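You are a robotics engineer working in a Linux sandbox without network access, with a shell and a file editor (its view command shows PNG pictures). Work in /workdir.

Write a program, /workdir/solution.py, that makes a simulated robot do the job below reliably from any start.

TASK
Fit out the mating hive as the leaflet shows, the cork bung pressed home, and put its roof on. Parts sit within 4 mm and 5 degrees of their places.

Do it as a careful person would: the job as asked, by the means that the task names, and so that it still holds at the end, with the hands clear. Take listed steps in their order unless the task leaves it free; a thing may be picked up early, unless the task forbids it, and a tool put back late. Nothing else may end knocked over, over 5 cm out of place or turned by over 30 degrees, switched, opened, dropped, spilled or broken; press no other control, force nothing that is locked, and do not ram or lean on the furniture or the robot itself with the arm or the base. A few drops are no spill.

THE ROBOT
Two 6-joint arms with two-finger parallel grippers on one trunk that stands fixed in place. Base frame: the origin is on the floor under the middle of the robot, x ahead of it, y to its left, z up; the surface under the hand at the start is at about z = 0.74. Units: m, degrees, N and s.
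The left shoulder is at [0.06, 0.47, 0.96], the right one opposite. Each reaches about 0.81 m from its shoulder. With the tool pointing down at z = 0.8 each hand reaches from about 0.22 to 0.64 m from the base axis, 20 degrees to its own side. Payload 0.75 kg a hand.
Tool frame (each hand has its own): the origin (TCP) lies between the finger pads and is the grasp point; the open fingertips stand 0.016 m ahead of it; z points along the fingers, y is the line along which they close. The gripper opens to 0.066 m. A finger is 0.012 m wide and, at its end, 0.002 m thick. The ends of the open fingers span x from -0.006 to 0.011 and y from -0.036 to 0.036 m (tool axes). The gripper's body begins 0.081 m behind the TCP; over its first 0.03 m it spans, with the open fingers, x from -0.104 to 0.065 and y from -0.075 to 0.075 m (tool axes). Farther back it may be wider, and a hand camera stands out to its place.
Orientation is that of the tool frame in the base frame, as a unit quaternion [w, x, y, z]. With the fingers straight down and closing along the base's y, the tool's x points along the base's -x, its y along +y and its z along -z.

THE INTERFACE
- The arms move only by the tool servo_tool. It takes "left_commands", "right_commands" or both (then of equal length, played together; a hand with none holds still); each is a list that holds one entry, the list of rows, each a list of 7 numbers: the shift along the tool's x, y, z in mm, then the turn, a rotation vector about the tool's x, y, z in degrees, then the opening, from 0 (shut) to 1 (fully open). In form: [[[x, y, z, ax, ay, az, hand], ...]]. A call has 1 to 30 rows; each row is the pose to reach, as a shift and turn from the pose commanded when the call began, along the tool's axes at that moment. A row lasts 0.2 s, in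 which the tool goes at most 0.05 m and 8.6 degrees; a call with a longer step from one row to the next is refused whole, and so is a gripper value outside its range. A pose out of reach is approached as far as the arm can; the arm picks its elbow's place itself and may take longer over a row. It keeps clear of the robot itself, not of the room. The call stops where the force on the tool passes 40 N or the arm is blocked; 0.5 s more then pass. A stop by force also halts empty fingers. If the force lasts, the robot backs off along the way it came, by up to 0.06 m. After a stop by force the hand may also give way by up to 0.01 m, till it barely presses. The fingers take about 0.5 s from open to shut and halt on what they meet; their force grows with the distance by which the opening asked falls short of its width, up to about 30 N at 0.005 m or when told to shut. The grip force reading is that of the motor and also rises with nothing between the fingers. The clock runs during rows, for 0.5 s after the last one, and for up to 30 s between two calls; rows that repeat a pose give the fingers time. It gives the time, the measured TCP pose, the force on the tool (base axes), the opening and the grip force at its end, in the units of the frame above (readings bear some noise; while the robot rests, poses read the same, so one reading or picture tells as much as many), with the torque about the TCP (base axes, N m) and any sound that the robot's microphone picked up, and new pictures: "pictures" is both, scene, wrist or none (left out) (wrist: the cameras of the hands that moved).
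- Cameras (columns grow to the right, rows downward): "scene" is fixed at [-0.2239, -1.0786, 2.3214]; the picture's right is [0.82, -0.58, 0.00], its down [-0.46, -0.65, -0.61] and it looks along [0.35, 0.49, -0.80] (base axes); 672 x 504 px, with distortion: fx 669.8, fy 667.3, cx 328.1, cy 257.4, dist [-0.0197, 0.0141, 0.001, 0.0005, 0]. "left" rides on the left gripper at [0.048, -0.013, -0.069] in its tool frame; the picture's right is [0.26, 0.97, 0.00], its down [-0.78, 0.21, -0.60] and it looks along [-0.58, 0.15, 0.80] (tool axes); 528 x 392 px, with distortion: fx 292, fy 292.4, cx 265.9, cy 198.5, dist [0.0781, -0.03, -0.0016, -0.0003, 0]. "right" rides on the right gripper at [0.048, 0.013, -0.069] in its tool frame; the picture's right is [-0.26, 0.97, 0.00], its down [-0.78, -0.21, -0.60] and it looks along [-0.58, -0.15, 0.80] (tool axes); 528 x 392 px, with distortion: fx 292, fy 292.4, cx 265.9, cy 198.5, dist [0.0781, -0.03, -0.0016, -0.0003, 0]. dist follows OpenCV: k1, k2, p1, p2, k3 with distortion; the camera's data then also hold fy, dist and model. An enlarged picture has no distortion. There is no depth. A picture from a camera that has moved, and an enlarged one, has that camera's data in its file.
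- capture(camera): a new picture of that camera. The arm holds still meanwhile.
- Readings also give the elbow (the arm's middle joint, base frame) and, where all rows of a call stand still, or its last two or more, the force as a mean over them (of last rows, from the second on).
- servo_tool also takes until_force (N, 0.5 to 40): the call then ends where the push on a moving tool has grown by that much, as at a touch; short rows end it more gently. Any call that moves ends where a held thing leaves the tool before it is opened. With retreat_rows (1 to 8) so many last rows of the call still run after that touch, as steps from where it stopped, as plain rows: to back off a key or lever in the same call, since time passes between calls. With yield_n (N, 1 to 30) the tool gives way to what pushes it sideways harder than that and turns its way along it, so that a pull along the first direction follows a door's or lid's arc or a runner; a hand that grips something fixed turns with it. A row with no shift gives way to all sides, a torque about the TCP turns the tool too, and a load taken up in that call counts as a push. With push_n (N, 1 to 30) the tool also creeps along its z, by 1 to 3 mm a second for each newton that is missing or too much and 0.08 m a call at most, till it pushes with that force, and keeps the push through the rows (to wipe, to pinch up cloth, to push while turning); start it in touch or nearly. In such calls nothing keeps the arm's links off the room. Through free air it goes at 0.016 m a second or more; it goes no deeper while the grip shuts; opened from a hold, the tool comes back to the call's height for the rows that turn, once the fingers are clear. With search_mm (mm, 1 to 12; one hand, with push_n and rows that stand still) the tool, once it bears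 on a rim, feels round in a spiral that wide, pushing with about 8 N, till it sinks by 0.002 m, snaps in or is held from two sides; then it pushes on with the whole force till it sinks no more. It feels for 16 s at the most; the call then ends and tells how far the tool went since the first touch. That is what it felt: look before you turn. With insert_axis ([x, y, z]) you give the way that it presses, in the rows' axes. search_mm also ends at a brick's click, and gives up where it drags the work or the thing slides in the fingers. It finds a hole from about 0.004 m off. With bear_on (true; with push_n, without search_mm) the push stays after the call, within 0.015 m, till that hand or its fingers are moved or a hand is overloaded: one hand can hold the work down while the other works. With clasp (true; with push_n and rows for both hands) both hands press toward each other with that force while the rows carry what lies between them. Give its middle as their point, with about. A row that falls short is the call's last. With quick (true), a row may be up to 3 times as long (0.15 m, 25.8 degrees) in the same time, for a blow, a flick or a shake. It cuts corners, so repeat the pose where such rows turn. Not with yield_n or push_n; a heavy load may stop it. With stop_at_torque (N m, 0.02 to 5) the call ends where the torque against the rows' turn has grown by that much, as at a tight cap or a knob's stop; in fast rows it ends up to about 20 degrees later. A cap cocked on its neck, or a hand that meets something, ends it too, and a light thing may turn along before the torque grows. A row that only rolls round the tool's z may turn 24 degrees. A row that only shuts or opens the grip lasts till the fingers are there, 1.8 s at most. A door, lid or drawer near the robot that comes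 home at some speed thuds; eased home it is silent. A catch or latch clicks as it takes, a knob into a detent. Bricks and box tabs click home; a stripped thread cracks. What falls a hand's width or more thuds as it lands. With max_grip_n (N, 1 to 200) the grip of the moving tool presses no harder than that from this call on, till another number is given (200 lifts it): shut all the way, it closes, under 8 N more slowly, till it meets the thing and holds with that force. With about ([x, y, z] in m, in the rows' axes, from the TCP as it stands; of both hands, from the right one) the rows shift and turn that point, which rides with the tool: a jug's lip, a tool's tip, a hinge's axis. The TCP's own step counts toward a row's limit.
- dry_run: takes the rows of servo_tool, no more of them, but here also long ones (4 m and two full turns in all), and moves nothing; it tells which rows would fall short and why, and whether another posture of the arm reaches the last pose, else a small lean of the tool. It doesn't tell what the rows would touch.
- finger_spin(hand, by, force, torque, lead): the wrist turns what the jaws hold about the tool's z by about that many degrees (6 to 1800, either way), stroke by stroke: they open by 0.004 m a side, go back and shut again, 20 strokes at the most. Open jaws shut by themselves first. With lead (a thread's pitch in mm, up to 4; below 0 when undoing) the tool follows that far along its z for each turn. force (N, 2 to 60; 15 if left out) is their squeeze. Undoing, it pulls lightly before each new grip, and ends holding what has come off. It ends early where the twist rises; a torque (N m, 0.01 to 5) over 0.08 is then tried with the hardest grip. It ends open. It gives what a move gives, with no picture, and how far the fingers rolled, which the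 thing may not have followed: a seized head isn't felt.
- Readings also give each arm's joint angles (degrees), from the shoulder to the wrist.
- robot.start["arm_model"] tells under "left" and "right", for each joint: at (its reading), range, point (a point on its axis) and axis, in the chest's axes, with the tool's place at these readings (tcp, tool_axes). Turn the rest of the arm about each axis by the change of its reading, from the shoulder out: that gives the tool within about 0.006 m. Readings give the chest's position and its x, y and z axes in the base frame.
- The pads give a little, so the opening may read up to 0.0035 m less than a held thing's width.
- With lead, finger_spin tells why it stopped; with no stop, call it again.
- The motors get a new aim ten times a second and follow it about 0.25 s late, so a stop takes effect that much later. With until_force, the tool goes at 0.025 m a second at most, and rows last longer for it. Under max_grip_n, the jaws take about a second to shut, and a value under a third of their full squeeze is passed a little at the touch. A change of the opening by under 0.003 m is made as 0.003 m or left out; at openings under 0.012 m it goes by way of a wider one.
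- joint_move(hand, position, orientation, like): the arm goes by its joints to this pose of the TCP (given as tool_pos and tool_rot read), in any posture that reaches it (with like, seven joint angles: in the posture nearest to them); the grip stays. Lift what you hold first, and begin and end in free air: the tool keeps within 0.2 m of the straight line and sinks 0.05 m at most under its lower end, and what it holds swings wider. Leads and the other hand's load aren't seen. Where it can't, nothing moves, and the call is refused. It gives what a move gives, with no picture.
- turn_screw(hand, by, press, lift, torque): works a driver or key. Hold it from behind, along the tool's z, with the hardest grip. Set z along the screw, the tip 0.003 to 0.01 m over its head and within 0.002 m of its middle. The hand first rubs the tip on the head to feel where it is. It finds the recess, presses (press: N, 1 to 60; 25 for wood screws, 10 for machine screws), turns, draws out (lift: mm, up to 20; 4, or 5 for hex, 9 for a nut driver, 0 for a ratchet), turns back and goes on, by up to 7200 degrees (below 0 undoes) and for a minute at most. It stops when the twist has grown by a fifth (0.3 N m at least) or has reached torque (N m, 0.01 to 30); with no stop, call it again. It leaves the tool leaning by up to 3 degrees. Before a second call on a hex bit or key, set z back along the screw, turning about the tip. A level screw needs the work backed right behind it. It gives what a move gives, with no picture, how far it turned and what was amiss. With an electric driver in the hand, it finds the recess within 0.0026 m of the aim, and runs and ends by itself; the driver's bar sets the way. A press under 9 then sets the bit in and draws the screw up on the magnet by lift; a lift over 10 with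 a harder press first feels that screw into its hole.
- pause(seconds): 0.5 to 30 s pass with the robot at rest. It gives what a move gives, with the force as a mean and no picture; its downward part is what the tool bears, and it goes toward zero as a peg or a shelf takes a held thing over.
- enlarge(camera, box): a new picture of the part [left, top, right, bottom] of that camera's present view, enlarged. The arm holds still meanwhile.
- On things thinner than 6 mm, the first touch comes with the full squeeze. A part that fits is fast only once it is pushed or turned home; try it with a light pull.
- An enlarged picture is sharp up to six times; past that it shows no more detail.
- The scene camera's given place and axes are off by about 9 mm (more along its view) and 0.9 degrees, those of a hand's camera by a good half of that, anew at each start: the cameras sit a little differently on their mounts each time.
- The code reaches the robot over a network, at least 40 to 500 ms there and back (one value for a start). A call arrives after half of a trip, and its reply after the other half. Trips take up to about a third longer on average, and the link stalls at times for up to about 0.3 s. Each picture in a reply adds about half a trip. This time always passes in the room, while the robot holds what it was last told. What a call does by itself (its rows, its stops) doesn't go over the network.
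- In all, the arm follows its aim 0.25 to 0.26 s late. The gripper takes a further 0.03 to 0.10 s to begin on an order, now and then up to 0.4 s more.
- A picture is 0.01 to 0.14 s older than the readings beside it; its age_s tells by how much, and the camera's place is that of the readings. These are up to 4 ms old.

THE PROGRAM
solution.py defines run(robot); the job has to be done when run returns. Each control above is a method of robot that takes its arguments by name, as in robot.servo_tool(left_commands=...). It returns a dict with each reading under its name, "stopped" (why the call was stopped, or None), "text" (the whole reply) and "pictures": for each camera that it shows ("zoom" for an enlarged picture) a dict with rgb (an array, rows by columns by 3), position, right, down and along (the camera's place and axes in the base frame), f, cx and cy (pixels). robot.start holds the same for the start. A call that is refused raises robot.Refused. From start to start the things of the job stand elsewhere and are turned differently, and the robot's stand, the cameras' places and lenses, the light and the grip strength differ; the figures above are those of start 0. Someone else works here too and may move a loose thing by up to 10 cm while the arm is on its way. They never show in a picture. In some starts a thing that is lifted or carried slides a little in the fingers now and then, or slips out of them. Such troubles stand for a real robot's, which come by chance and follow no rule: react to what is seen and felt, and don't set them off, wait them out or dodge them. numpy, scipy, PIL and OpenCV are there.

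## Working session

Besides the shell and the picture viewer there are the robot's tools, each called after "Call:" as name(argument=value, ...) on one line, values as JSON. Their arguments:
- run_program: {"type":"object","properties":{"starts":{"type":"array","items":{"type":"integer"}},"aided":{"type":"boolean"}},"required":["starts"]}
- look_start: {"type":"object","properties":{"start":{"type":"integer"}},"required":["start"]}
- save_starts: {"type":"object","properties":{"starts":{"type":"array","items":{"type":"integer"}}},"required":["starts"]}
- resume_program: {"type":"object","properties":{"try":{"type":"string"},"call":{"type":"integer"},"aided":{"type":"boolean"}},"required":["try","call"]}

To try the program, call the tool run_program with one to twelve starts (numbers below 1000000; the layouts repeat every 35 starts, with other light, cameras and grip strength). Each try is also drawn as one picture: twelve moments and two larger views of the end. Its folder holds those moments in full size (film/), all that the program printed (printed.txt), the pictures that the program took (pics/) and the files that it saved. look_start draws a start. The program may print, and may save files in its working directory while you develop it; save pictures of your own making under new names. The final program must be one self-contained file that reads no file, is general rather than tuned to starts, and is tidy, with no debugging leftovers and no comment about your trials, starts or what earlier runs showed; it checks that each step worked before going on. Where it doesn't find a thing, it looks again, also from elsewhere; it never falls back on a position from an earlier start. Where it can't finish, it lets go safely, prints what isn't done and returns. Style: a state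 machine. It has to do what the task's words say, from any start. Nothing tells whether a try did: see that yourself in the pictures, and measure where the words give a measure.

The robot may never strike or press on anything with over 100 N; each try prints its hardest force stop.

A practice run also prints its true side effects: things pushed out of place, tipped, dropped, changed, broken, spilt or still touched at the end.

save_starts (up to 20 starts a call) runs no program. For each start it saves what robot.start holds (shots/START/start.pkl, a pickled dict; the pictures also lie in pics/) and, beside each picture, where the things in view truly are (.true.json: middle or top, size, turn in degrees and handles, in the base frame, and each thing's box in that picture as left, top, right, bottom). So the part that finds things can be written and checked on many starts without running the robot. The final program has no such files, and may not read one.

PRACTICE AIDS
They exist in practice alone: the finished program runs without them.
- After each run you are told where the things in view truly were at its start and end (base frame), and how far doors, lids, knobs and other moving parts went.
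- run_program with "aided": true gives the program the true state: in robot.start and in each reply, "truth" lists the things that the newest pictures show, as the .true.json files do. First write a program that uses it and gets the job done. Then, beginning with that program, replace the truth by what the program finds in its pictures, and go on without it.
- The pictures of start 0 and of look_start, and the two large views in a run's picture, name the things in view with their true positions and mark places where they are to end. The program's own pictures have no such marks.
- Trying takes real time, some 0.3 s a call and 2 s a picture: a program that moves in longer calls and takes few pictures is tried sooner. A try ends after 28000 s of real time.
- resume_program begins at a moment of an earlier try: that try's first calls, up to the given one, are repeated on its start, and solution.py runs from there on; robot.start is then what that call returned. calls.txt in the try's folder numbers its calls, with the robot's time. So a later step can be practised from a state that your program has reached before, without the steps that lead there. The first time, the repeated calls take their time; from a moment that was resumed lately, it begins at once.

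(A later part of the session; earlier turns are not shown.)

```bash
cd /workdir && ls -la . src dev && wc -l src/*.py
```

```text
.:
total 144
drwxr-xr-x  8 agent agent  4096 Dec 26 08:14 .
drwxr-xr-x 22 root  root   4096 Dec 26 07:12 ..
-rw-r--r--  1 agent agent   454 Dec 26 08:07 build.py
drwxr-xr-x  2 agent agent  4096 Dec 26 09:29 dev
-rw-r--r--  1 agent agent   815 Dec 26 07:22 mont.py
drwxr-xr-x  2 agent agent  4096 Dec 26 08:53 pics
-rw-r--r--  1 agent agent  1063 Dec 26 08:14 pics.py
drwxr-xr-x 29 agent agent  4096 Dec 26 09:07 runs
drwxr-xr-x 22 agent agent  4096 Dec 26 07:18 shots
-rw-r--r--  1 agent agent   982 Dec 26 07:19 show2.py
-rw-r--r--  1 agent agent   369 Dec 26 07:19 show_truth.py
-rw-r--r--  1 agent agent   368 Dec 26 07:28 showtag.py
-rw-r--r--  1 agent agent 82767 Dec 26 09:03 solution.py
drwxr-xr-x  2 agent agent  4096 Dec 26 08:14 src
drwxr-xr-x  3 agent agent  4096 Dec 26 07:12 start0

dev:
total 38124
drwxr-xr-x 2 agent agent     4096 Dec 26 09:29 .
drwxr-xr-x 8 agent agent     4096 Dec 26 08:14 ..
-rw-r--r-- 1 agent agent     1054 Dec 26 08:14 aided.py
-rw-r--r-- 1 agent agent     2197 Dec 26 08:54 bench.py
-rw-r--r-- 1 agent agent     1228 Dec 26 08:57 bench2.py
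-rw-r--r-- 1 agent agent      594 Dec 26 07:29 c1.py
-rw-r--r-- 1 agent agent     1186 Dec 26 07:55 c10.py
-rw-r--r-- 1 agent agent      554 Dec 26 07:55 c11.py
-rw-r--r-- 1 agent agent      382 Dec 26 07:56 c12.py
-rw-r--r-- 1 agent agent     1413 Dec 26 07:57 c13.py
-rw-r--r-- 1 agent agent     1498 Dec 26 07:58 c14.py
-rw-r--r-- 1 agent agent     1038 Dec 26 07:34 c2.py
-rw-r--r-- 1 agent agent      574 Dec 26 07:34 c3.py
-rw-r--r-- 1 agent agent      877 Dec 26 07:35 c4.py
-rw-r--r-- 1 agent agent     1637 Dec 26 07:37 c5.py
-rw-r--r-- 1 agent agent     1556 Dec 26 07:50 c6.py
-rw-r--r-- 1 agent agent      845 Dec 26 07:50 c7.py
-rw-r--r-- 1 agent agent     2839 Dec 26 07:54 c8.py
-rw-r--r-- 1 agent agent      797 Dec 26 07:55 c9.py
-rw-r--r-- 1 agent agent      335 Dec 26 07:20 e1.py
-rw-r--r-- 1 agent agent      256 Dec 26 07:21 e2.py
-rw-r--r-- 1 agent agent     1326 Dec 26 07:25 e3.py
-rw-r--r-- 1 agent agent     1738 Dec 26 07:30 e4.py
-rw-r--r-- 1 agent agent     3697 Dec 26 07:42 e5.py
-rw-r--r-- 1 agent agent      205 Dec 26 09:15 ed.py
-rw-r--r-- 1 agent agent     1923 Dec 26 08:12 fake.py
-rw-r--r-- 1 agent agent 38718678 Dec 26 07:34 fit008.pkl
-rw-r--r-- 1 agent agent     4891 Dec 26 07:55 geo.py
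-rw-r--r-- 1 agent agent    85516 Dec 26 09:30 hive.py
-rw-r--r-- 1 agent agent     5854 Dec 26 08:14 hooks.py
-rw-r--r-- 1 agent agent     1057 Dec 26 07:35 kin.py
-rw-r--r-- 1 agent agent     1196 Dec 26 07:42 kin2.py
-rw-r--r-- 1 agent agent    44470 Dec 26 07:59 layouts.pkl
-rw-r--r-- 1 agent agent     2636 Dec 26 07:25 lib0.py
-rw-r--r-- 1 agent agent     1802 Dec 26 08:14 offline.py
-rw-r--r-- 1 agent agent      382 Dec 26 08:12 study1.py
-rw-r--r-- 1 agent agent     2103 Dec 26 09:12 t_find.py
-rw-r--r-- 1 agent agent     2550 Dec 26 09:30 t_find2.py
-rw-r--r-- 1 agent agent      523 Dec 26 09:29 t_find3.py
-rw-r--r-- 1 agent agent      846 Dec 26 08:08 t_fingers.py
-rw-r--r-- 1 agent agent     2349 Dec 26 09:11 t_tones.py
-rw-r--r-- 1 agent agent      766 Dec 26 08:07 truth.py
-rw-r--r-- 1 agent agent     1218 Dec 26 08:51 util.py
-rw-r--r-- 1 agent agent    10980 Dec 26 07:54 vis.py
-rw-r--r-- 1 agent agent     1073 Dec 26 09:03 x_collect.py

src:
total 112
drwxr-xr-x 2 agent agent  4096 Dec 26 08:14 .
drwxr-xr-x 8 agent agent  4096 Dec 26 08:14 ..
-rw-r--r-- 1 agent agent  9365 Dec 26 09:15 a_geometry.py
-rw-r--r-- 1 agent agent  7799 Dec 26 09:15 b_parts.py
-rw-r--r-- 1 agent agent 12419 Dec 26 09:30 c_vision.py
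-rw-r--r-- 1 agent agent  4466 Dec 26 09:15 d_belief.py
-rw-r--r-- 1 agent agent 14628 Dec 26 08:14 e_arm.py
-rw-r--r-- 1 agent agent 12382 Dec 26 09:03 f_cell.py
-rw-r--r-- 1 agent agent  7745 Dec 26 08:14 g_plan.py
-rw-r--r-- 1 agent agent  9745 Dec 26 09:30 h_find.py
-rw-r--r-- 1 agent agent  6967 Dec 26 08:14 j_job.py
  220 src/a_geometry.py
  119 src/b_parts.py
  220 src/c_vision.py
  120 src/d_belief.py
  287 src/e_arm.py
  224 src/f_cell.py
  131 src/g_plan.py
  160 src/h_find.py
  181 src/j_job.py
 1662 total
```

```bash
cd /workdir && cat src/a_geometry.py src/b_parts.py
```

```text
"""Fit out the mating hive.

Every part is a small solid model that is found, and then followed, by matching its edges in the
pictures. One Kalman filter holds the poses of the parts together with the errors of the arms and
cameras. A state machine takes the leaflet's steps in order and looks at the result of each.
Lengths are in millimetres and angles in degrees, except in twists (exp6, log6), which use radians.
"""
from collections import namedtuple
from contextlib import suppress
from functools import lru_cache

import cv2
import numpy as np
from scipy.spatial import ConvexHull, cKDTree
from scipy.spatial.transform import Rotation

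BENCH = 740.0
EYE4 = np.eye(4)
norm = np.linalg.norm

# How paints differ from the bench's wood in brightness, in red over green and in green over blue.
TINTS = {'wood': (0.15, -0.02, 0), 'green': (-0.25, -0.39, -0.07), 'zinc': (0.2, -0.23, -0.24), 'red': (-0.35, 0.07, -0.17),
         'white': (0.03, -0.17, -0.17), 'yellow': (0.03, -0.07, 0.45), 'orange': (-0.05, 0.27, 0.24)}


# ------------------------------------------------------------------------------------------ poses

def pose(position=(0, 0, 0), rotation=np.eye(3)):
    T = np.eye(4)
    T[:3, :3], T[:3, 3] = rotation, position
    return T


def shift(x=0.0, y=0.0, z=0.0):
    p = np.stack(np.broadcast_arrays(x, y, z), -1)
    T = np.tile(EYE4, p.shape[:-1] + (1, 1))
    T[..., :3, 3] = p
    return T


def turn(axis, angle):
    a = np.radians(angle)
    i, j = {'x': (1, 2), 'y': (2, 0), 'z': (0, 1)}[axis]
    T = np.tile(EYE4, np.shape(a) + (1, 1))
    T[..., i, i] = T[..., j, j] = np.cos(a)
    T[..., j, i], T[..., i, j] = np.sin(a), -np.sin(a)
    return T


def inv(T):
    out = T.copy()
    out[..., :3, :3] = R = np.swapaxes(T[..., :3, :3], -1, -2)
    out[..., :3, 3:] = -R @ T[..., :3, 3:]
    return out


def apply(T, points):
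    return np.asarray(points) @ np.swapaxes(T[..., :3, :3], -1, -2) + T[..., None, :3, 3]


def exp6(twist):
    return pose(twist[:3], Rotation.from_rotvec(twist[3:]).as_matrix())


def log6(T):
    return np.r_[T[:3, 3], Rotation.from_matrix(T[:3, :3]).as_rotvec()]


def adjoint(T):
    R = T[:3, :3]
    return np.block([[R, np.cross(T[:3, 3], R.T).T], [np.zeros((3, 3)), R]])


def apart(A, B):
    """Distance and angle between two poses."""
    twist = log6(inv(A) @ B)
    return norm(twist[:3]), np.degrees(norm(twist[3:]))


def between(A, B, shares):
    twist = log6(inv(A) @ B)
    return np.array([A @ exp6(twist * share) for share in shares])


def spread(length, angle):
    """Covariance of a twist from standard deviations (one for all axes, or one for each)."""
    return np.diag(np.r_[np.ones(3) * length, np.ones(3) * np.radians(angle)] ** 2)


def grid(*axes):
    return [a.ravel() for a in np.meshgrid(*axes, indexing='ij')]


# ----------------------------------------------------------------------------------------- solids

def cuboid(x0, x1, y0, y1, z0, z1):
    return np.stack(grid((x0, x1), (y0, y1), (z0, z1)), 1).astype(float)


def circle(radius, z, x=0.0, y=0.0):
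    a = np.arange(24) * np.pi / 12
    return np.c_[x + radius * np.cos(a), y + radius * np.sin(a), np.full(24, z)]


def lathe(*radii_and_heights):
    return np.vstack([circle(r, z) for r, z in radii_and_heights])


def prism(outline, axis, *levels):
    return np.vstack([np.insert(np.array(outline, float), axis, level, axis=1) for level in levels])


class Shape:
    """A union of convex solids, each given as (corners, paint), and closed marks as (points, normal).

    It keeps sample points along those edges that can show in a picture. A 'plain' solid shows none,
    a 'black' one only its outline."""

    def __init__(self, solids, marks=(), gap=2.5):
        hulls = [ConvexHull(corners) for corners, _ in solids]
        planes = [np.unique(hull.equations.round(5), axis=0) for hull in hulls]
        self.solids, self.marks, self.planes = solids, marks, np.vstack(planes)
        self.first = np.cumsum([0] + [len(p) for p in planes[:-1]])
        self.corners = np.vstack([corners for corners, _ in solids])
        self.low, self.high = self.corners.min(0), self.corners.max(0)
        self.middle, self.radius = (self.low + self.high) / 2, norm(self.high - self.low) / 2
        edges = []
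        for k, hull in enumerate(hulls):
            normal = hull.equations[:, :3]
            for f, (triangle, neighbours) in enumerate(zip(hull.simplices, hull.neighbors)):
                edges += [(*hull.points[np.delete(triangle, m)].ravel(), *normal[f], *normal[g], k)
                          for m, g in enumerate(neighbours) if g > f and normal[f] @ normal[g] < 0.9999]
        for points, normal in marks:
            edges += [(*a, *b, *normal, *normal, -1) for a, b in zip(points, np.roll(points, 1, axis=0))]
        edges = np.array(edges)
        count = np.maximum(1, np.round(norm(edges[:, 3:6] - edges[:, :3], axis=1) / gap)).astype(int)
        share = np.concatenate([(np.arange(n) + 0.5) / n for n in count])
        edges, count = np.repeat(edges, count, axis=0), np.repeat(count, count)
        run, n1, n2, solid = edges[:, 3:6] - edges[:, :3], edges[:, 6:9], edges[:, 9:12], edges[:, 12].astype(int)
        points = edges[:, :3] + share[:, None] * run
        paint = np.array([name for _, name in solids] + ['mark'])

        def neighbour(side):
            depth = self.depths(points + 0.15 * side)
            depth[solid >= 0, solid[solid >= 0]] = 1
            return depth.min(1) < 0, paint[depth.argmin(1)] == paint[solid]

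        (covered, _), (in1, like1), (in2, like2) = neighbour(n1 + n2), neighbour(n1 - n2), neighbour(n2 - n1)
        seam = ~covered & (in1 & like1 | in2 & like2)
        keep = ((solid < 0) | ~(seam | in1 & in2)) & (paint[solid] != 'plain')
        self.points, self.n1, self.n2 = points[keep], n1[keep], n2[keep]
        self.tangents = (run / norm(run, axis=1, keepdims=True))[keep]
        self.lengths = (norm(run, axis=1) / count)[keep]
        self.rounded = (((n1 * n2).sum(1) > 0.94) & (solid >= 0) | (paint[solid] == 'black'))[keep]
        cell = min(14.0, self.radius / 4)
        self.probes = points[np.unique(np.round(points / cell), axis=0, return_index=True)[1]]

    def spots(self):
        """For each paint of known colour, a dozen points inside the solids that bear it."""
        inside = {}
        for corners, paint in self.solids:
            inside.setdefault(paint, []).extend((corners + corners.mean(0)) / 2)
        return {paint: np.array(points)[np.linspace(0, len(points) - 1, 12).astype(int)]
                for paint, points in inside.items() if paint in TINTS}

    def depths(self, points):
        return np.maximum.reduceat(points @ self.planes[:, :3].T + self.planes[:, 3], self.first, axis=1)

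    def distance(self, points, limit):
        """A lower bound of the points' distances from the shape; good up to the limit."""
        out = norm(np.maximum(np.maximum(self.low - points, points - self.high), 0), axis=-1)
        near = out < limit
        close = points[near]
        if len(close):
            inner = np.concatenate([self.depths(close[i:i + 4000]).min(1) for i in range(0, len(close), 4000)])
            out[near] = np.where(out[near] > 0, np.maximum(inner, out[near]), inner)
        return out

    def hides(self, points, eyes):
        """Whether the shape stands between each point and its eye."""
        ray = eyes - points
        length = norm(ray, axis=1, keepdims=True)
        ray = ray / length
        along = np.clip(((self.middle - points) * ray).sum(1, keepdims=True), 0, length)
        out = norm(points + along * ray - self.middle, axis=1) < self.radius
        if out.any():
            slope = ray[out] @ self.planes[:, :3].T
            slope[np.abs(slope) < 1e-9] = 1e-9
            cut = -(points[out] @ self.planes[:, :3].T + self.planes[:, 3] + 0.1) / slope
            enter = np.maximum.reduceat(np.where(slope < 0, cut, 0.3), self.first, axis=1)
            leave = np.minimum.reduceat(np.where(slope > 0, cut, length[out]), self.first, axis=1)
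            out[out] = (np.maximum(enter, 0.3) < leave).any(1)
        return out

    def showing(self, eye):
        """Indices of the edge samples that show from the eye."""
        front1, front2 = (((eye - self.points) * n).sum(1) > 0 for n in (self.n1, self.n2))
        index = np.flatnonzero(np.where(self.rounded, front1 ^ front2, front1 | front2))
        return index[~self.hides(self.points[index], eye)]


def hidden(points, eyes, bodies):
    """Whether any of the bodies, given as (shape, pose), stands between each point and its eye."""
    out = np.zeros(len(points), bool)
    for shape, T in bodies:
        back = inv(T)
        out |= shape.hides(apply(back, points), apply(back, eyes))
    return out


def clearance(points, radii, bodies, limit=30.0):
    """For each set of balls (the last axis but one) its least distance from the bodies, up to the limit."""
    out = np.full(points.shape[:-2], limit)
    flat = points.reshape(-1, 3)
    low, high, reach = flat.min(0), flat.max(0), limit + np.max(radii)
    for shape, T in bodies:
        middle = apply(T, shape.middle)[0]
        if norm(middle - np.clip(middle, low, high)) < shape.radius + reach:
            out = np.minimum(out, (shape.distance(apply(inv(T), points), limit + radii) - radii).min(-1))
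    return out


# ------------------------------------------------------------------------------------------ parts

UP, FRONT = (0, 0, 1), (0, -1, 0)
PINCH = shift(2.8, 0, 12)           # where the fingertips hold a thing, in the tool's frame
DOWN = turn('y', 180)               # the tool points down and closes along y
HALF_TURN, ROUND = turn('z', [0, 180]), turn('z', np.arange(0, 360, 15))
BAR_TOP = 122.8                     # of a frame that hangs in the box or in the stand
STAND_SLOTS = (-75, -25, 25, 75)

Grip = namedtuple('Grip', 'tool width cost')
Kind = namedtuple('Kind', 'shape symmetry grips rests gates berths falls', defaults=(EYE4[None], (), (EYE4,), (), (), ()))


def grips(point, heading, width, leans, cost=0.0, upright=0):
    """Tool poses that pinch a point across the heading, leaning about the line of closing."""
    return [Grip(shift(*point) @ turn('z', heading) @ turn('y', lean) @ DOWN @ flip @ inv(PINCH), width,
                 cost + ((lean - upright) / 30) ** 2) for lean in leans for flip in HALF_TURN]


def notched_rails(notches, end, foot):
    """The two rails, in the box and in the stand, whose notches take the frames' bars."""
    cuts = [-end] + [x + side * 8.9 for x in notches for side in (-1, 1)] + [end]
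    solids = []
    for side in (-1, 1):
        solids.append((cuboid(-end, end, side * 57.5, side * 65.6, foot, 111.6), 'wood'))
        for a, b in zip(cuts[::2], cuts[1::2]):
            tooth = [(a, 111.6), (b, 111.6), (b, 122), (b - 2.6 * (b < end), 124.5), (a + 2.6 * (a > -end), 124.5), (a, 122)]
            solids.append((prism(tooth, 1, side * 57.5, side * 65.6), 'wood'))
    return solids


def box_shape():
    solids = notched_rails((-79, -45, -11, 23), 104.2, 12) + [
        (cuboid(-108, 108, -99.5, 69.5, 0, 12), 'green'), (cuboid(35, 39, -57.5, 57.5, 70, 91.3), 'wood'),
        (cuboid(39, 96, -57.5, 57.5, 70, 75.3), 'wood')]
    for s in (-1, 1):
        solids += [(cuboid(-108, 108, s * 65.6, s * 69.5, 12, 130.5), 'green'),
                   (cuboid(s * 104.2, s * 108, -65.6, 65.6, 12, 130.5), 'green'),
                   (cuboid(s * 96, s * 104.2, -57.5, 57.5, 12, 124.5), 'wood'),
                   (cuboid(-45 + s * 25.8, -45 + s * 31, -77, -69.5, 12, 70), 'rail'),
                   (cuboid(-45 + s * 20, -45 + s * 25.8, -77, -73.5, 12, 62), 'rail')]
        guide = [(23 + s * 2.4, 12), (23 + s * 7.4, 12), (23 + s * 7.4, 108), (23 + s * 2.4, 101)]
        solids += [(prism(guide, 1, side * 52.1, side * 57.5), 'wood') for side in (-1, 1)]
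    label = prism([(22.5, 46), (68.5, 46), (68.5, 92), (22.5, 92)], 1, -69.5)
    return Shape(solids, [(label, FRONT)], 4)


def stand_shape():
    solids = notched_rails(STAND_SLOTS, 100, 94.3) + [(cuboid(-100, 100, -69.3, 69.3, 0, 7.7), 'wood')]
    for s in (-1, 1):
        solids.append((cuboid(-100, 100, s * 65.6, s * 69.5, 94.3, 124.5), 'wood'))
        solids += [(cuboid(end * 85.2, end * 100, s * 58.2, s * 69.3, 7.7, 94.3), 'wood') for end in (-1, 1)]
    return Shape(solids, gap=4)


def feeder_shape():
    a = np.radians(np.arange(0, 91, 18))
    corner = np.c_[23.3 + 3.7 * np.cos(a), 52.3 + 3.7 * np.sin(a)]
    solids = [(cuboid(-24.1, 24.1, -53.1, 53.1, 0, 3), 'white'), (cuboid(-24.1, 24.1, -1.9, 1.9, 3, 44), 'white')]
    for s in (-1, 1):
        end = np.vstack([corner[1:], corner[1:] * (-1, 1)]) * (1, s)
        solids += [(cuboid(s * 24.1, s * 27, -53.4, 53.4, 2, 44), 'white'), (prism(end, 2, 2, 44), 'white')]
    return Shape(solids)


def frame_shape():
    solids = [(cuboid(-7.9, 7.9, -64.3, 64.3, -11.2, 0), 'wood'), (cuboid(-5.6, 5.6, -48.7, 48.7, -100.3, -94.9), 'wood'),
              (cuboid(-1, 1, -43.3, 43.3, -94.9, -11.2), 'wax')]
    return Shape(solids + [(cuboid(-5.6, 5.6, s * 43.3, s * 48.7, -94.9, -11.2), 'wood') for s in (-1, 1)])


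def catalogue():
    leans = (-45, -35, -24, -12, 0, 12, 24, 35, 45)
    one_way = (0, 12, 24, 35, 45, 55)
    bar = [grip for y in (0, -25, 25) for grip in grips((0, y, -5), 90, 15.8, leans, abs(y) / 40)]
    wall = [grip for s in (-1, 1) for u in (-1, 1) for grip in
            grips((66 * u, 63.5 * s, 116), 0, 12, leans) + grips((102 * s, 32 * u, 116), 90, 12, leans)]
    slots = [('stand', shift(x, 0, BAR_TOP), (111, 13)) for x in STAND_SLOTS]
    plate = [(-22, 0), (22, 0), (24.9, 3), (24.9, 84), (-24.9, 84), (-24.9, 3)]
    return {
        'box': Kind(box_shape(), grips=wall),
        'stand': Kind(stand_shape()),
        'block': Kind(Shape([(cuboid(-40, 40, -50, 50, 0, 4.5), 'wood'), (cuboid(-40, 40, 0, 50, 4.5, 35), 'wood'),
                             (cuboid(-40, 40, -42, -32.6, 4.5, 35), 'wood'), (cuboid(-40, 40, -27.4, -18, 4.5, 35), 'wood')],
                            [(circle(8.4, 35, 0, 25), UP)])),
        'feeder': Kind(feeder_shape(), HALF_TURN,
                       grips((0, 0, 35), 0, 3.8, leans) + grips((0, 0, 33), 90, 54, leans, 0.5), gates=(49.3,)),
        'float': Kind(Shape([(lathe((21, 0), (22, 1), (22, 7), (21, 8)), 'wood'), (lathe((7, 8), (7, 34), (5, 36)), 'wood')]),
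                      ROUND, grips((0, 0, 26), 0, 14, one_way), gates=(41,)),
        'excluder': Kind(Shape([(cuboid(-7.9, 7.9, -64.3, 64.3, -11.2, 0), 'red'), (cuboid(-1.5, 1.5, -56, 56, -109, -11.2), 'steel')]),
                         HALF_TURN, bar, (), (111, 94, 19), slots),
        'frame': Kind(frame_shape(), HALF_TURN, bar, (), (108, 19), slots),
        'slide': Kind(Shape([(prism(plate, 1, -2.6, 0), 'yellow'), (cuboid(-7.7, 7.7, -25, -2.6, 67, 83), 'yellow')], gap=2),
                      grips=grips((0, -15, 75), 90, 15.6, (-65, -55, -45, -35, -24, -12, -4), upright=-20)
                      + grips((0, -3, 66), 90, 49.8, (25, 35, 45, 55), 0.5, 35),
                      rests=(turn('x', 71.5), turn('x', -90)), falls=(turn('x', 41),), gates=(58,),
                      berths=[('block', shift(0, -30, 4.5) @ flip @ shift(y=1.3), (30.5,)) for flip in HALF_TURN]),
        'crown board': Kind(Shape([(cuboid(-103, 103, -64.5, 64.5, 0, 6), 'wood'), (cuboid(-7.3, 7.3, -20.8, 20.8, 6, 23.5), 'red')],
                                  [(circle(11.6, 6, 67.5), UP), (circle(7.6, 6, -62), UP)]),
                            grips=grips((0, 0, 15), 90, 14.6, leans) + grips((0, 0, 15), 0, 42, leans, 0.6), gates=(6,),
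                            berths=[('stand', shift(x, 0, 124.5) @ turn('z', a), ()) for x in (-40, 0, 40) for a in (60, 90, 120)]),
        'cork': Kind(Shape([(lathe((10.5, 0), (11.5, 6)), 'plain'), (lathe((15, 6), (15, 20), (13, 22)), 'wood')], gap=2),
                     ROUND, grips((0, 0, 14.5), 0, 30, one_way), gates=(6,)),
        'cage': Kind(Shape([(lathe((6.8, 0), (6.8, 50)), 'orange'), (lathe((10.9, 50), (10.9, 65), (8.9, 67)), 'orange')], gap=2),
                     ROUND, grips((0, 0, 58.5), 0, 21.8, one_way), rests=(EYE4, turn('x', 85.3)), gates=(50,),
                     berths=[('block', shift(0, 25, 4.5), (30.5,))]),
        'roof': Kind(Shape([(cuboid(-120.5, 120.5, -81.8, 81.8, 37, 41.5), 'zinc'), (cuboid(-118, 118, -78, 78, 0, 37), 'skirt'),
                            (cuboid(-28.8, 28.8, -6.9, 6.9, 41.5, 62), 'red')], gap=4), HALF_TURN,
                     grips((0, 0, 52), 0, 13.8, leans) + grips((0, 0, 52), 90, 57.6, leans, 1.0), gates=(16,)),
    }


# The leaflet's steps: each part with its place in the box (feeder at +x, entrance at -y).
STEPS = [('feeder', shift(67.5, 0, 75.3)), ('float', shift(67.5, -27.6, 78.3)), ('float', shift(67.5, 27.6, 78.3)),
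         ('excluder', shift(23, 0, BAR_TOP)), ('frame', shift(-11, 0, BAR_TOP)), ('frame', shift(-45, 0, BAR_TOP)),
         ('frame', shift(-79, 0, BAR_TOP)), ('slide', shift(-45, -70.2, 12)), ('crown board', shift(0, 0, 124.5)),
         ('cork', shift(67.5, 0, 124.5)), ('cage', shift(-62, 0, 80.5)), ('roof', shift(0, 0, 115))]
```

```bash
cd /workdir && cat src/c_vision.py src/d_belief.py
```

```text
# ----------------------------------------------------------------------------------------- vision

Match = namedtuple('Match', 'pose score evidence information pull')
Outline = namedtuple('Outline', 'pixels normals lengths scale jacobian')


class View:
    """One picture, free of distortion. Poses given to it are in its camera's frame."""

    def __init__(self, rgb, focal=1.0, centre=(0, 0)):
        self.rgb, self.focal, self.centre = rgb, focal, np.array(centre)
        self.size = np.array(rgb.shape[1::-1])
        log = np.log(cv2.GaussianBlur(rgb.astype(np.float32), (0, 0), 0.8) + 25)
        self.tones = np.dstack([log.mean(2), 1.2 * (log[..., 0] - log[..., 1]), 0.8 * (log[..., 1] - log[..., 2])])
        soft = cv2.GaussianBlur(self.tones, (0, 0), 0.8)
        self.slopes = cv2.Sobel(soft, -1, 1, 0) / 8, cv2.Sobel(soft, -1, 0, 1) / 8
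        self.faint = 0.004 + 1.5 * float(np.median(norm(np.dstack(self.slopes), axis=2)))
        self._half = self._bins = None

    @classmethod
    def of(cls, picture):
        rgb, f, cx, cy = picture['rgb'], picture['f'], picture['cx'], picture['cy']
        if 'dist' in picture:
            lens, ideal = (np.array([[f, 0, cx], [0, fy, cy], [0, 0, 1]]) for fy in (picture['fy'], f))
            maps = cv2.initUndistortRectifyMap(lens, np.array(picture['dist'], float), None, ideal, rgb.shape[1::-1], cv2.CV_32FC1)
            rgb = cv2.remap(rgb, *maps, cv2.INTER_CUBIC, borderMode=cv2.BORDER_REPLICATE)
        return cls(rgb, f, (cx, cy))

    def half(self):
        if self._half is None:
            w, h = self.size // 2
            small = cv2.resize(self.rgb[:2 * h, :2 * w].astype(np.float32), (w, h), interpolation=cv2.INTER_AREA)
            self._half = View(small, self.focal / 2, (self.centre - 0.5) / 2)
        return self._half

    def wood(self):
        """The tones of the bench."""
        tones = self.tones[::4, ::4].reshape(-1, 3)
        woody = (np.abs(tones[:, 1:] - (0.23, 0.26)) < (0.15, 0.11)).all(1)
        return np.median(tones[woody] if woody.mean() > 0.05 else tones, axis=0)

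    def painted(self, points, paint):
        """How well the picture bears out a paint at these points; above 0.1 it does. Glare tells nothing against it."""
        uv = self.pixels(points)[None]
        like = likeness(self.read(self.tones, uv) - self.wood(), paint) + 0.27 * (paint == 'wood')
        return np.maximum(like, np.where(self.read(self.rgb, uv).max(2) > 248, 0.25, -1)).mean()

    def pixels(self, points):
        return self.centre + self.focal * points[..., :2] / np.maximum(points[..., 2:], 1)

    def shows(self, points, border=3):
        uv = self.pixels(points)
        return (points[..., 2] > 20) & (uv > border).all(-1) & (uv < self.size - 1 - border).all(-1)

    @staticmethod
    def read(image, uv):
        uv = uv.astype(np.float32)
        return cv2.remap(image, uv[..., 0], uv[..., 1], cv2.INTER_LINEAR, borderMode=cv2.BORDER_REPLICATE)

    def edginess(self, across, along):
        """Near 1 on a clear edge of the wanted direction, about 0 on texture, below 0 on one that crosses it."""
        across, along = norm(across, axis=-1), norm(along, axis=-1)
        return (across - along) / (np.hypot(across, along) + self.faint)

    def bins(self):
        if self._bins is None:
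            gx, gy = self.slopes
            turns = [(float(np.cos(a)), float(np.sin(a))) for a in np.arange(8) * np.pi / 8]
            self._bins = [cv2.GaussianBlur(self.edginess(c * gx + s * gy, c * gy - s * gx), (0, 0), 0.6) for c, s in turns]
        return self._bins

    def samples(self, shape, M, bodies):
        index = shape.showing(inv(M)[:3, 3])
        points = apply(M, shape.points[index])
        inside = self.shows(points)
        return index[inside][~hidden(points[inside], np.zeros(3), bodies)]

    def outline(self, shape, M, index):
        """The samples in the picture, and how far each moves across its edge for a twist of the shape."""
        points, run = apply(M, shape.points[index]), shape.tangents[index] @ M[:3, :3].T
        depth = np.maximum(points[:, 2:], 1)
        flat = run[:, :2] - points[:, :2] * run[:, 2:] / depth
        stretch, scale = norm(flat, axis=1) + 1e-9, self.focal / depth[:, 0]
        normals = np.c_[-flat[:, 1], flat[:, 0]] / stretch[:, None]
        push = np.c_[normals, -(normals * points[:, :2] / depth).sum(1)] @ M[:3, :3] * scale[:, None]
        return Outline(self.pixels(points), normals, stretch * scale * shape.lengths[index], scale,
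                       np.c_[push, np.cross(shape.points[index], push)])

    def nearest_edges(self, line, width, low, high):
        """For each sample, the offset along its normal of the likeliest edge between the bounds, and how clear that is."""
        steps = np.arange(-int(2 * width) - 3, int(2 * width) + 4)
        across = line.pixels[:, None] + steps[:, None] * line.normals[:, None]
        along = (line.normals[:, ::-1] * (1, -1))[:, None]
        profile = sum(self.read(self.tones, across + k * along) for k in (-1.5, 0, 1.5)) / 3
        slope = norm(profile[:, 2:] - profile[:, :-2], axis=2) / 2
        mid = slope[:, 1:-1]
        clear = ((mid >= slope[:, 2:]) & (mid > slope[:, :-2])) * mid / (mid + 2 * self.faint)
        clear *= (steps[2:-2] > low[:, None]) & (steps[2:-2] < high[:, None])
        best, row = (clear * np.exp(-0.5 * (steps[2:-2] / width) ** 2)).argmax(1), np.arange(len(mid))
        a, b, c = (slope[row, best + k] for k in range(3))
        return steps[best + 2] + np.clip(0.5 * (a - c) / (a - 2 * b + c - 1e-9), -0.5, 0.5), clear[row, best]

    def support(self, line):
        """The picture's edginess at each sample."""
        slack = np.maximum(0.5, 0.25 * line.scale)[:, None, None] * np.array([-1, 0, 1])[:, None]
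        gx, gy = (self.read(g, line.pixels[:, None] + slack * line.normals[:, None]) for g in self.slopes)
        c, s = line.normals.T[..., None, None]
        return self.edginess(c * gx + s * gy, c * gy - s * gx).max(1)

    def refine(self, shape, M, expected, covariance, bodies, widths):
        """Pull the shape onto the picture's edges, held back by what is known of its pose."""
        prior = np.linalg.inv(covariance)
        for k, width in enumerate(widths):
            if k % 3 == 0:
                index = self.samples(shape, M, bodies)
                if len(index) < 10:
                    return None
            line = self.outline(shape, M, index)
            width = max(width, 0.45 * np.median(line.scale))
            lengths, low, high = claims(line)
            offset, clear = self.nearest_edges(line, width, low - 0.3 * width, high + 0.3 * width)
            trust = clear * lengths / np.maximum(12, 10 * line.scale) / (0.1 + (0.15 * line.scale) ** 2)
            J, drift, step = line.jacobian, log6(inv(expected) @ M), np.zeros(6)
            for _ in range(4):
                weight = trust / (1 + (2 * (offset - J @ step) / width) ** 2) ** 2
                information, pull = J.T @ (J * weight[:, None]), J.T @ (weight * offset)
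                step = np.linalg.solve(information + prior, pull - prior @ drift)
            M = M @ exp6(step)
        line = self.outline(shape, M, index)
        lengths, support = claims(line)[0], self.support(line)
        return Match(M, np.average(support, weights=lengths), lengths @ (support - 0.25), information, pull - information @ step)

    def sweep(self, line, reach):
        """The outline's mean edginess for every shift of up to reach pixels."""
        size = 2 * reach + 1
        every = slice(None, None, 1 + len(line.pixels) // 240)
        direction = np.round(np.arctan2(line.normals[every, 1], line.normals[every, 0]) * 8 / np.pi).astype(int) % 8
        corner = np.round(line.pixels[every]).astype(int)
        padded = [cv2.copyMakeBorder(b, reach, reach, reach, reach, cv2.BORDER_CONSTANT) for b in self.bins()]
        total = np.zeros((size, size), np.float32)
        for k, (u, v), length in zip(direction, corner, line.lengths[every].tolist()):
            total += length * padded[k][v:v + size, u:u + size]
        return total / line.lengths[every].sum()

    def match(self, shape, M, covariance, bodies):
        """The best match of a shape that is expected at M with this covariance, or None.

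        Shifts across the picture are swept; the two widest of the other directions are sampled."""
        index = self.samples(shape, M, bodies)
        if len(index) < 10:
            return None
        middle = shape.points[index].mean(0)
        x, y, z = apply(M, middle)[0]
        lens = self.focal / z * np.array([[1, 0, -x / z], [0, 1, -y / z]]) @ M[:3, :3]
        lens = np.c_[lens, np.cross(middle, lens)]
        blur = lens @ covariance @ lens.T + np.eye(2)
        root = square_root(covariance - covariance @ lens.T @ np.linalg.solve(blur, lens @ covariance))
        line = self.outline(shape, M, index)
        _, sizes, modes = np.linalg.svd(line.jacobian @ root / np.sqrt(len(index)), False)
        reach, view, coarse = 3 * np.sqrt(np.linalg.eigvalsh(blur)[1]), self, 1
        while max(reach, 5 * sizes[0]) > 25 * coarse and shape.radius * view.focal > 60 * z:
            view, coarse = view.half(), 2 * coarse
        n = int(min(reach / coarse, 120)) + 1
        moves = coarse * np.stack(grid(*[np.arange(-n, n + 1)] * 2)[::-1], 1)
        costs, starts = moves @ np.linalg.inv(blur), []
        counts = np.minimum(sizes[:2] / coarse * 1.2, (7, 3)).astype(int)
        for draw in np.stack(grid(*[np.arange(-c, c + 1) * 2.6 / (c + 0.5) for c in counts]), 1):
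            trial = M @ exp6(root @ modes[:2].T @ draw)
            inside = index[view.shows(apply(trial, shape.points[index]), 0)]
            if 2 * len(inside) > len(index):
                merit = view.sweep(view.outline(shape, trial, inside), n)
                merit = merit - 0.005 * ((costs * moves).sum(1).reshape(merit.shape) + draw @ draw)
                starts += [(merit.flat[k], trial @ exp6(covariance @ lens.T @ costs[k])) for k in peaks(merit, 2)]
        starts.sort(key=lambda start: -start[0])
        widths = np.geomspace(np.clip(min(sizes[0], max(sizes[2], coarse)) + 1.5 * coarse, 2.5, 9), 1.5, 6)
        found = [self.refine(shape, start, M, covariance, bodies, widths) for _, start in starts[:4]]
        found = [m._replace(evidence=m.evidence / claims(line)[0].sum()) for m in found if m]
        return max(found, key=lambda m: m.evidence - 0.004 * surprise(M, m.pose, covariance), default=None)


def likeness(tint, paint):
    """How much more a colour, given as its difference from the bench's, is like the paint than the bench is."""
    own = np.array(TINTS[paint], np.float32)
    scale = np.float32([0.35, 1, 1]) / np.float32(0.11 + 0.2 * norm(own[1:]))
    like, bench = (np.exp(-0.5 * ((scale * (colour - own)) ** 2).sum(-1)) for colour in (tint, 0))
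    return (like - bench) * (0.4 if paint == 'wood' else 1)


def claims(line):
    """Edges that run side by side compete for what the picture shows.

    For each sample: its share of its length, and how far its claim reaches to either side."""
    near = cKDTree(line.pixels).query(line.pixels, min(14, len(line.pixels)))[1]
    offsets, normals = line.pixels[near] - line.pixels[:, None], line.normals[:, None]
    across, along = (offsets * normals).sum(2), (offsets * normals[..., ::-1] * (1, -1)).sum(2)
    reach = (line.lengths[near] + line.lengths[:, None]) / 2
    overlap = np.clip(reach - np.abs(along), 0, np.minimum(line.lengths[near], line.lengths[:, None])) / line.lengths[:, None]
    overlap *= np.abs((line.normals[near] * normals).sum(2)) > 0.9
    crowd = (overlap * np.exp(-0.5 * (across / 1.8) ** 2)).sum(1)
    low, high = (np.where((overlap > 0.25) & (side * across > 1), np.abs(across), 99).min(1) * side / 2 for side in (-1, 1))
    return line.lengths / np.maximum(crowd, 1), low, high


def square_root(covariance):
    values, vectors = np.linalg.eigh(covariance)
    return vectors * np.sqrt(np.maximum(values, 0))


def peaks(image, count):
    """Flat indices of the highest local maxima."""
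    image = image.astype(np.float32)
    tops = np.flatnonzero(image >= cv2.dilate(image, np.ones((5, 5), np.uint8)))
    return tops[np.argsort(-image.ravel()[tops])[:count]]


def surprise(expected, found, covariance):
    twist = log6(inv(expected) @ found)
    return twist @ np.linalg.solve(covariance, twist)


# ----------------------------------------------------------------------------------------- belief

class Belief:
    """A Kalman filter over small corrections to a tree of poses."""
    SIZE = 200

    def __init__(self):
        self.covariance, self.nodes = np.zeros((self.SIZE, self.SIZE)), []

    def enrol(self, node, covariance):
        start = self.nodes[-1].slot.stop if self.nodes else 0
        node.belief, node.slot = self, slice(start, start + len(covariance))
        self.covariance[node.slot, node.slot] = covariance
        self.nodes.append(node)

    def correct(self, node, camera, match, noise):
        """Take in a match of the node as the camera sees it, which bears this further noise."""
        J, P, total = node.seen_from(camera)[1], self.covariance, np.zeros(self.SIZE)
        gain = P @ J.T @ np.linalg.inv(np.eye(6) + match.information @ (J @ P @ J.T + noise))
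        for _ in range(3):
            off = log6(inv(camera.pose @ match.pose) @ node.pose) - J @ total
            step = gain @ (match.pull - match.information @ off) - total
            total += step
            for each in self.nodes:
                each.nudge(step[each.slot])
        P -= gain @ match.information @ J @ P
        P[:] = (P + P.T) / 2


class Node:
    """A pose relative to a parent node, or to the base frame."""

    def __init__(self, belief, parent, local, covariance):
        self.parent, self.local = parent, local
        belief.enrol(self, covariance)

    @property
    def pose(self):
        return self.parent.pose @ self.local if self.parent else self.local

    def sensitivity(self):
        return np.eye(6)

    def nudge(self, step):
        self.local = self.local @ exp6(step)

    def jacobian(self):
        J = adjoint(inv(self.local)) @ self.parent.jacobian() if self.parent else np.zeros((6, Belief.SIZE))
        J[:, self.slot] += self.sensitivity()
        return J

    def seen_from(self, other):
        """This pose in the other node's frame, with its Jacobian."""
        if other is None:
            return self.pose, self.jacobian()
        M = inv(other.pose) @ self.pose
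        return M, self.jacobian() - adjoint(inv(M)) @ other.jacobian()

    def doubt(self, other):
        J = self.seen_from(other)[1]
        return J @ self.belief.covariance @ J.T

    def loosen(self, covariance, keep=1.0):
        P = self.belief.covariance
        P[self.slot] *= keep
        P[:, self.slot] *= keep
        P[self.slot, self.slot] += covariance


def spread_in(frame, length, angle):
    """Like spread, with the deviations along and about the axes of a frame other than the twist's own."""
    return adjoint(frame) @ spread(length, angle) @ adjoint(frame).T


class Site(namedtuple('Site', 'base local gates')):
    """A place for a thing, in another thing or else in the base frame.

    The gates are the heights over it at which the thing, on its way down, enters something narrow."""

    @property
    def pose(self):
        return self.base.pose @ self.local if self.base else self.local

    @property
    def rise(self):
        return max(self.gates, default=20) + 12


class Thing(Node):
    def __init__(self, belief, name, kind):
        super().__init__(belief, None, EYE4, np.zeros((6, 6)))
        self.name, self.kind, self.shape = name, kind, kind.shape
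        self.site = self.holder = None

    @property
    def known(self):
        return bool(self.holder or self.site and (not self.site.base or self.site.base.known))

    @property
    def whereabouts(self):
        return self.site._replace(local=self.local) if self.site else Site(None, self.pose, ())

    def play(self, size):
        """Covariance of a slip in the fingers, or of a push where the thing rests, of about this size."""
        if self.holder:
            return spread_in(inv(self.local) @ PINCH, size * np.array([1, 0.2, 1]), size * np.array([0.4, 1.5, 0.4]))
        lift = min(size, 5) * (0.6 if self.site.base or self.pose[2, 2] < 0.99 else 0.05)
        return spread_in(pose(rotation=self.pose[:3, :3].T), (size, size, lift), (lift, lift, size))

    def rest(self, site, size):
        self.site, self.holder = site, None
        self.parent, self.local = site.base, site.local
        self.loosen(self.play(size), keep=0)

    def hold(self, arm, grip):
        self.site, self.holder = None, arm
        self.parent, self.local = arm.tool, inv(grip.tool)
        self.loosen(self.play(1.5), keep=0)
```

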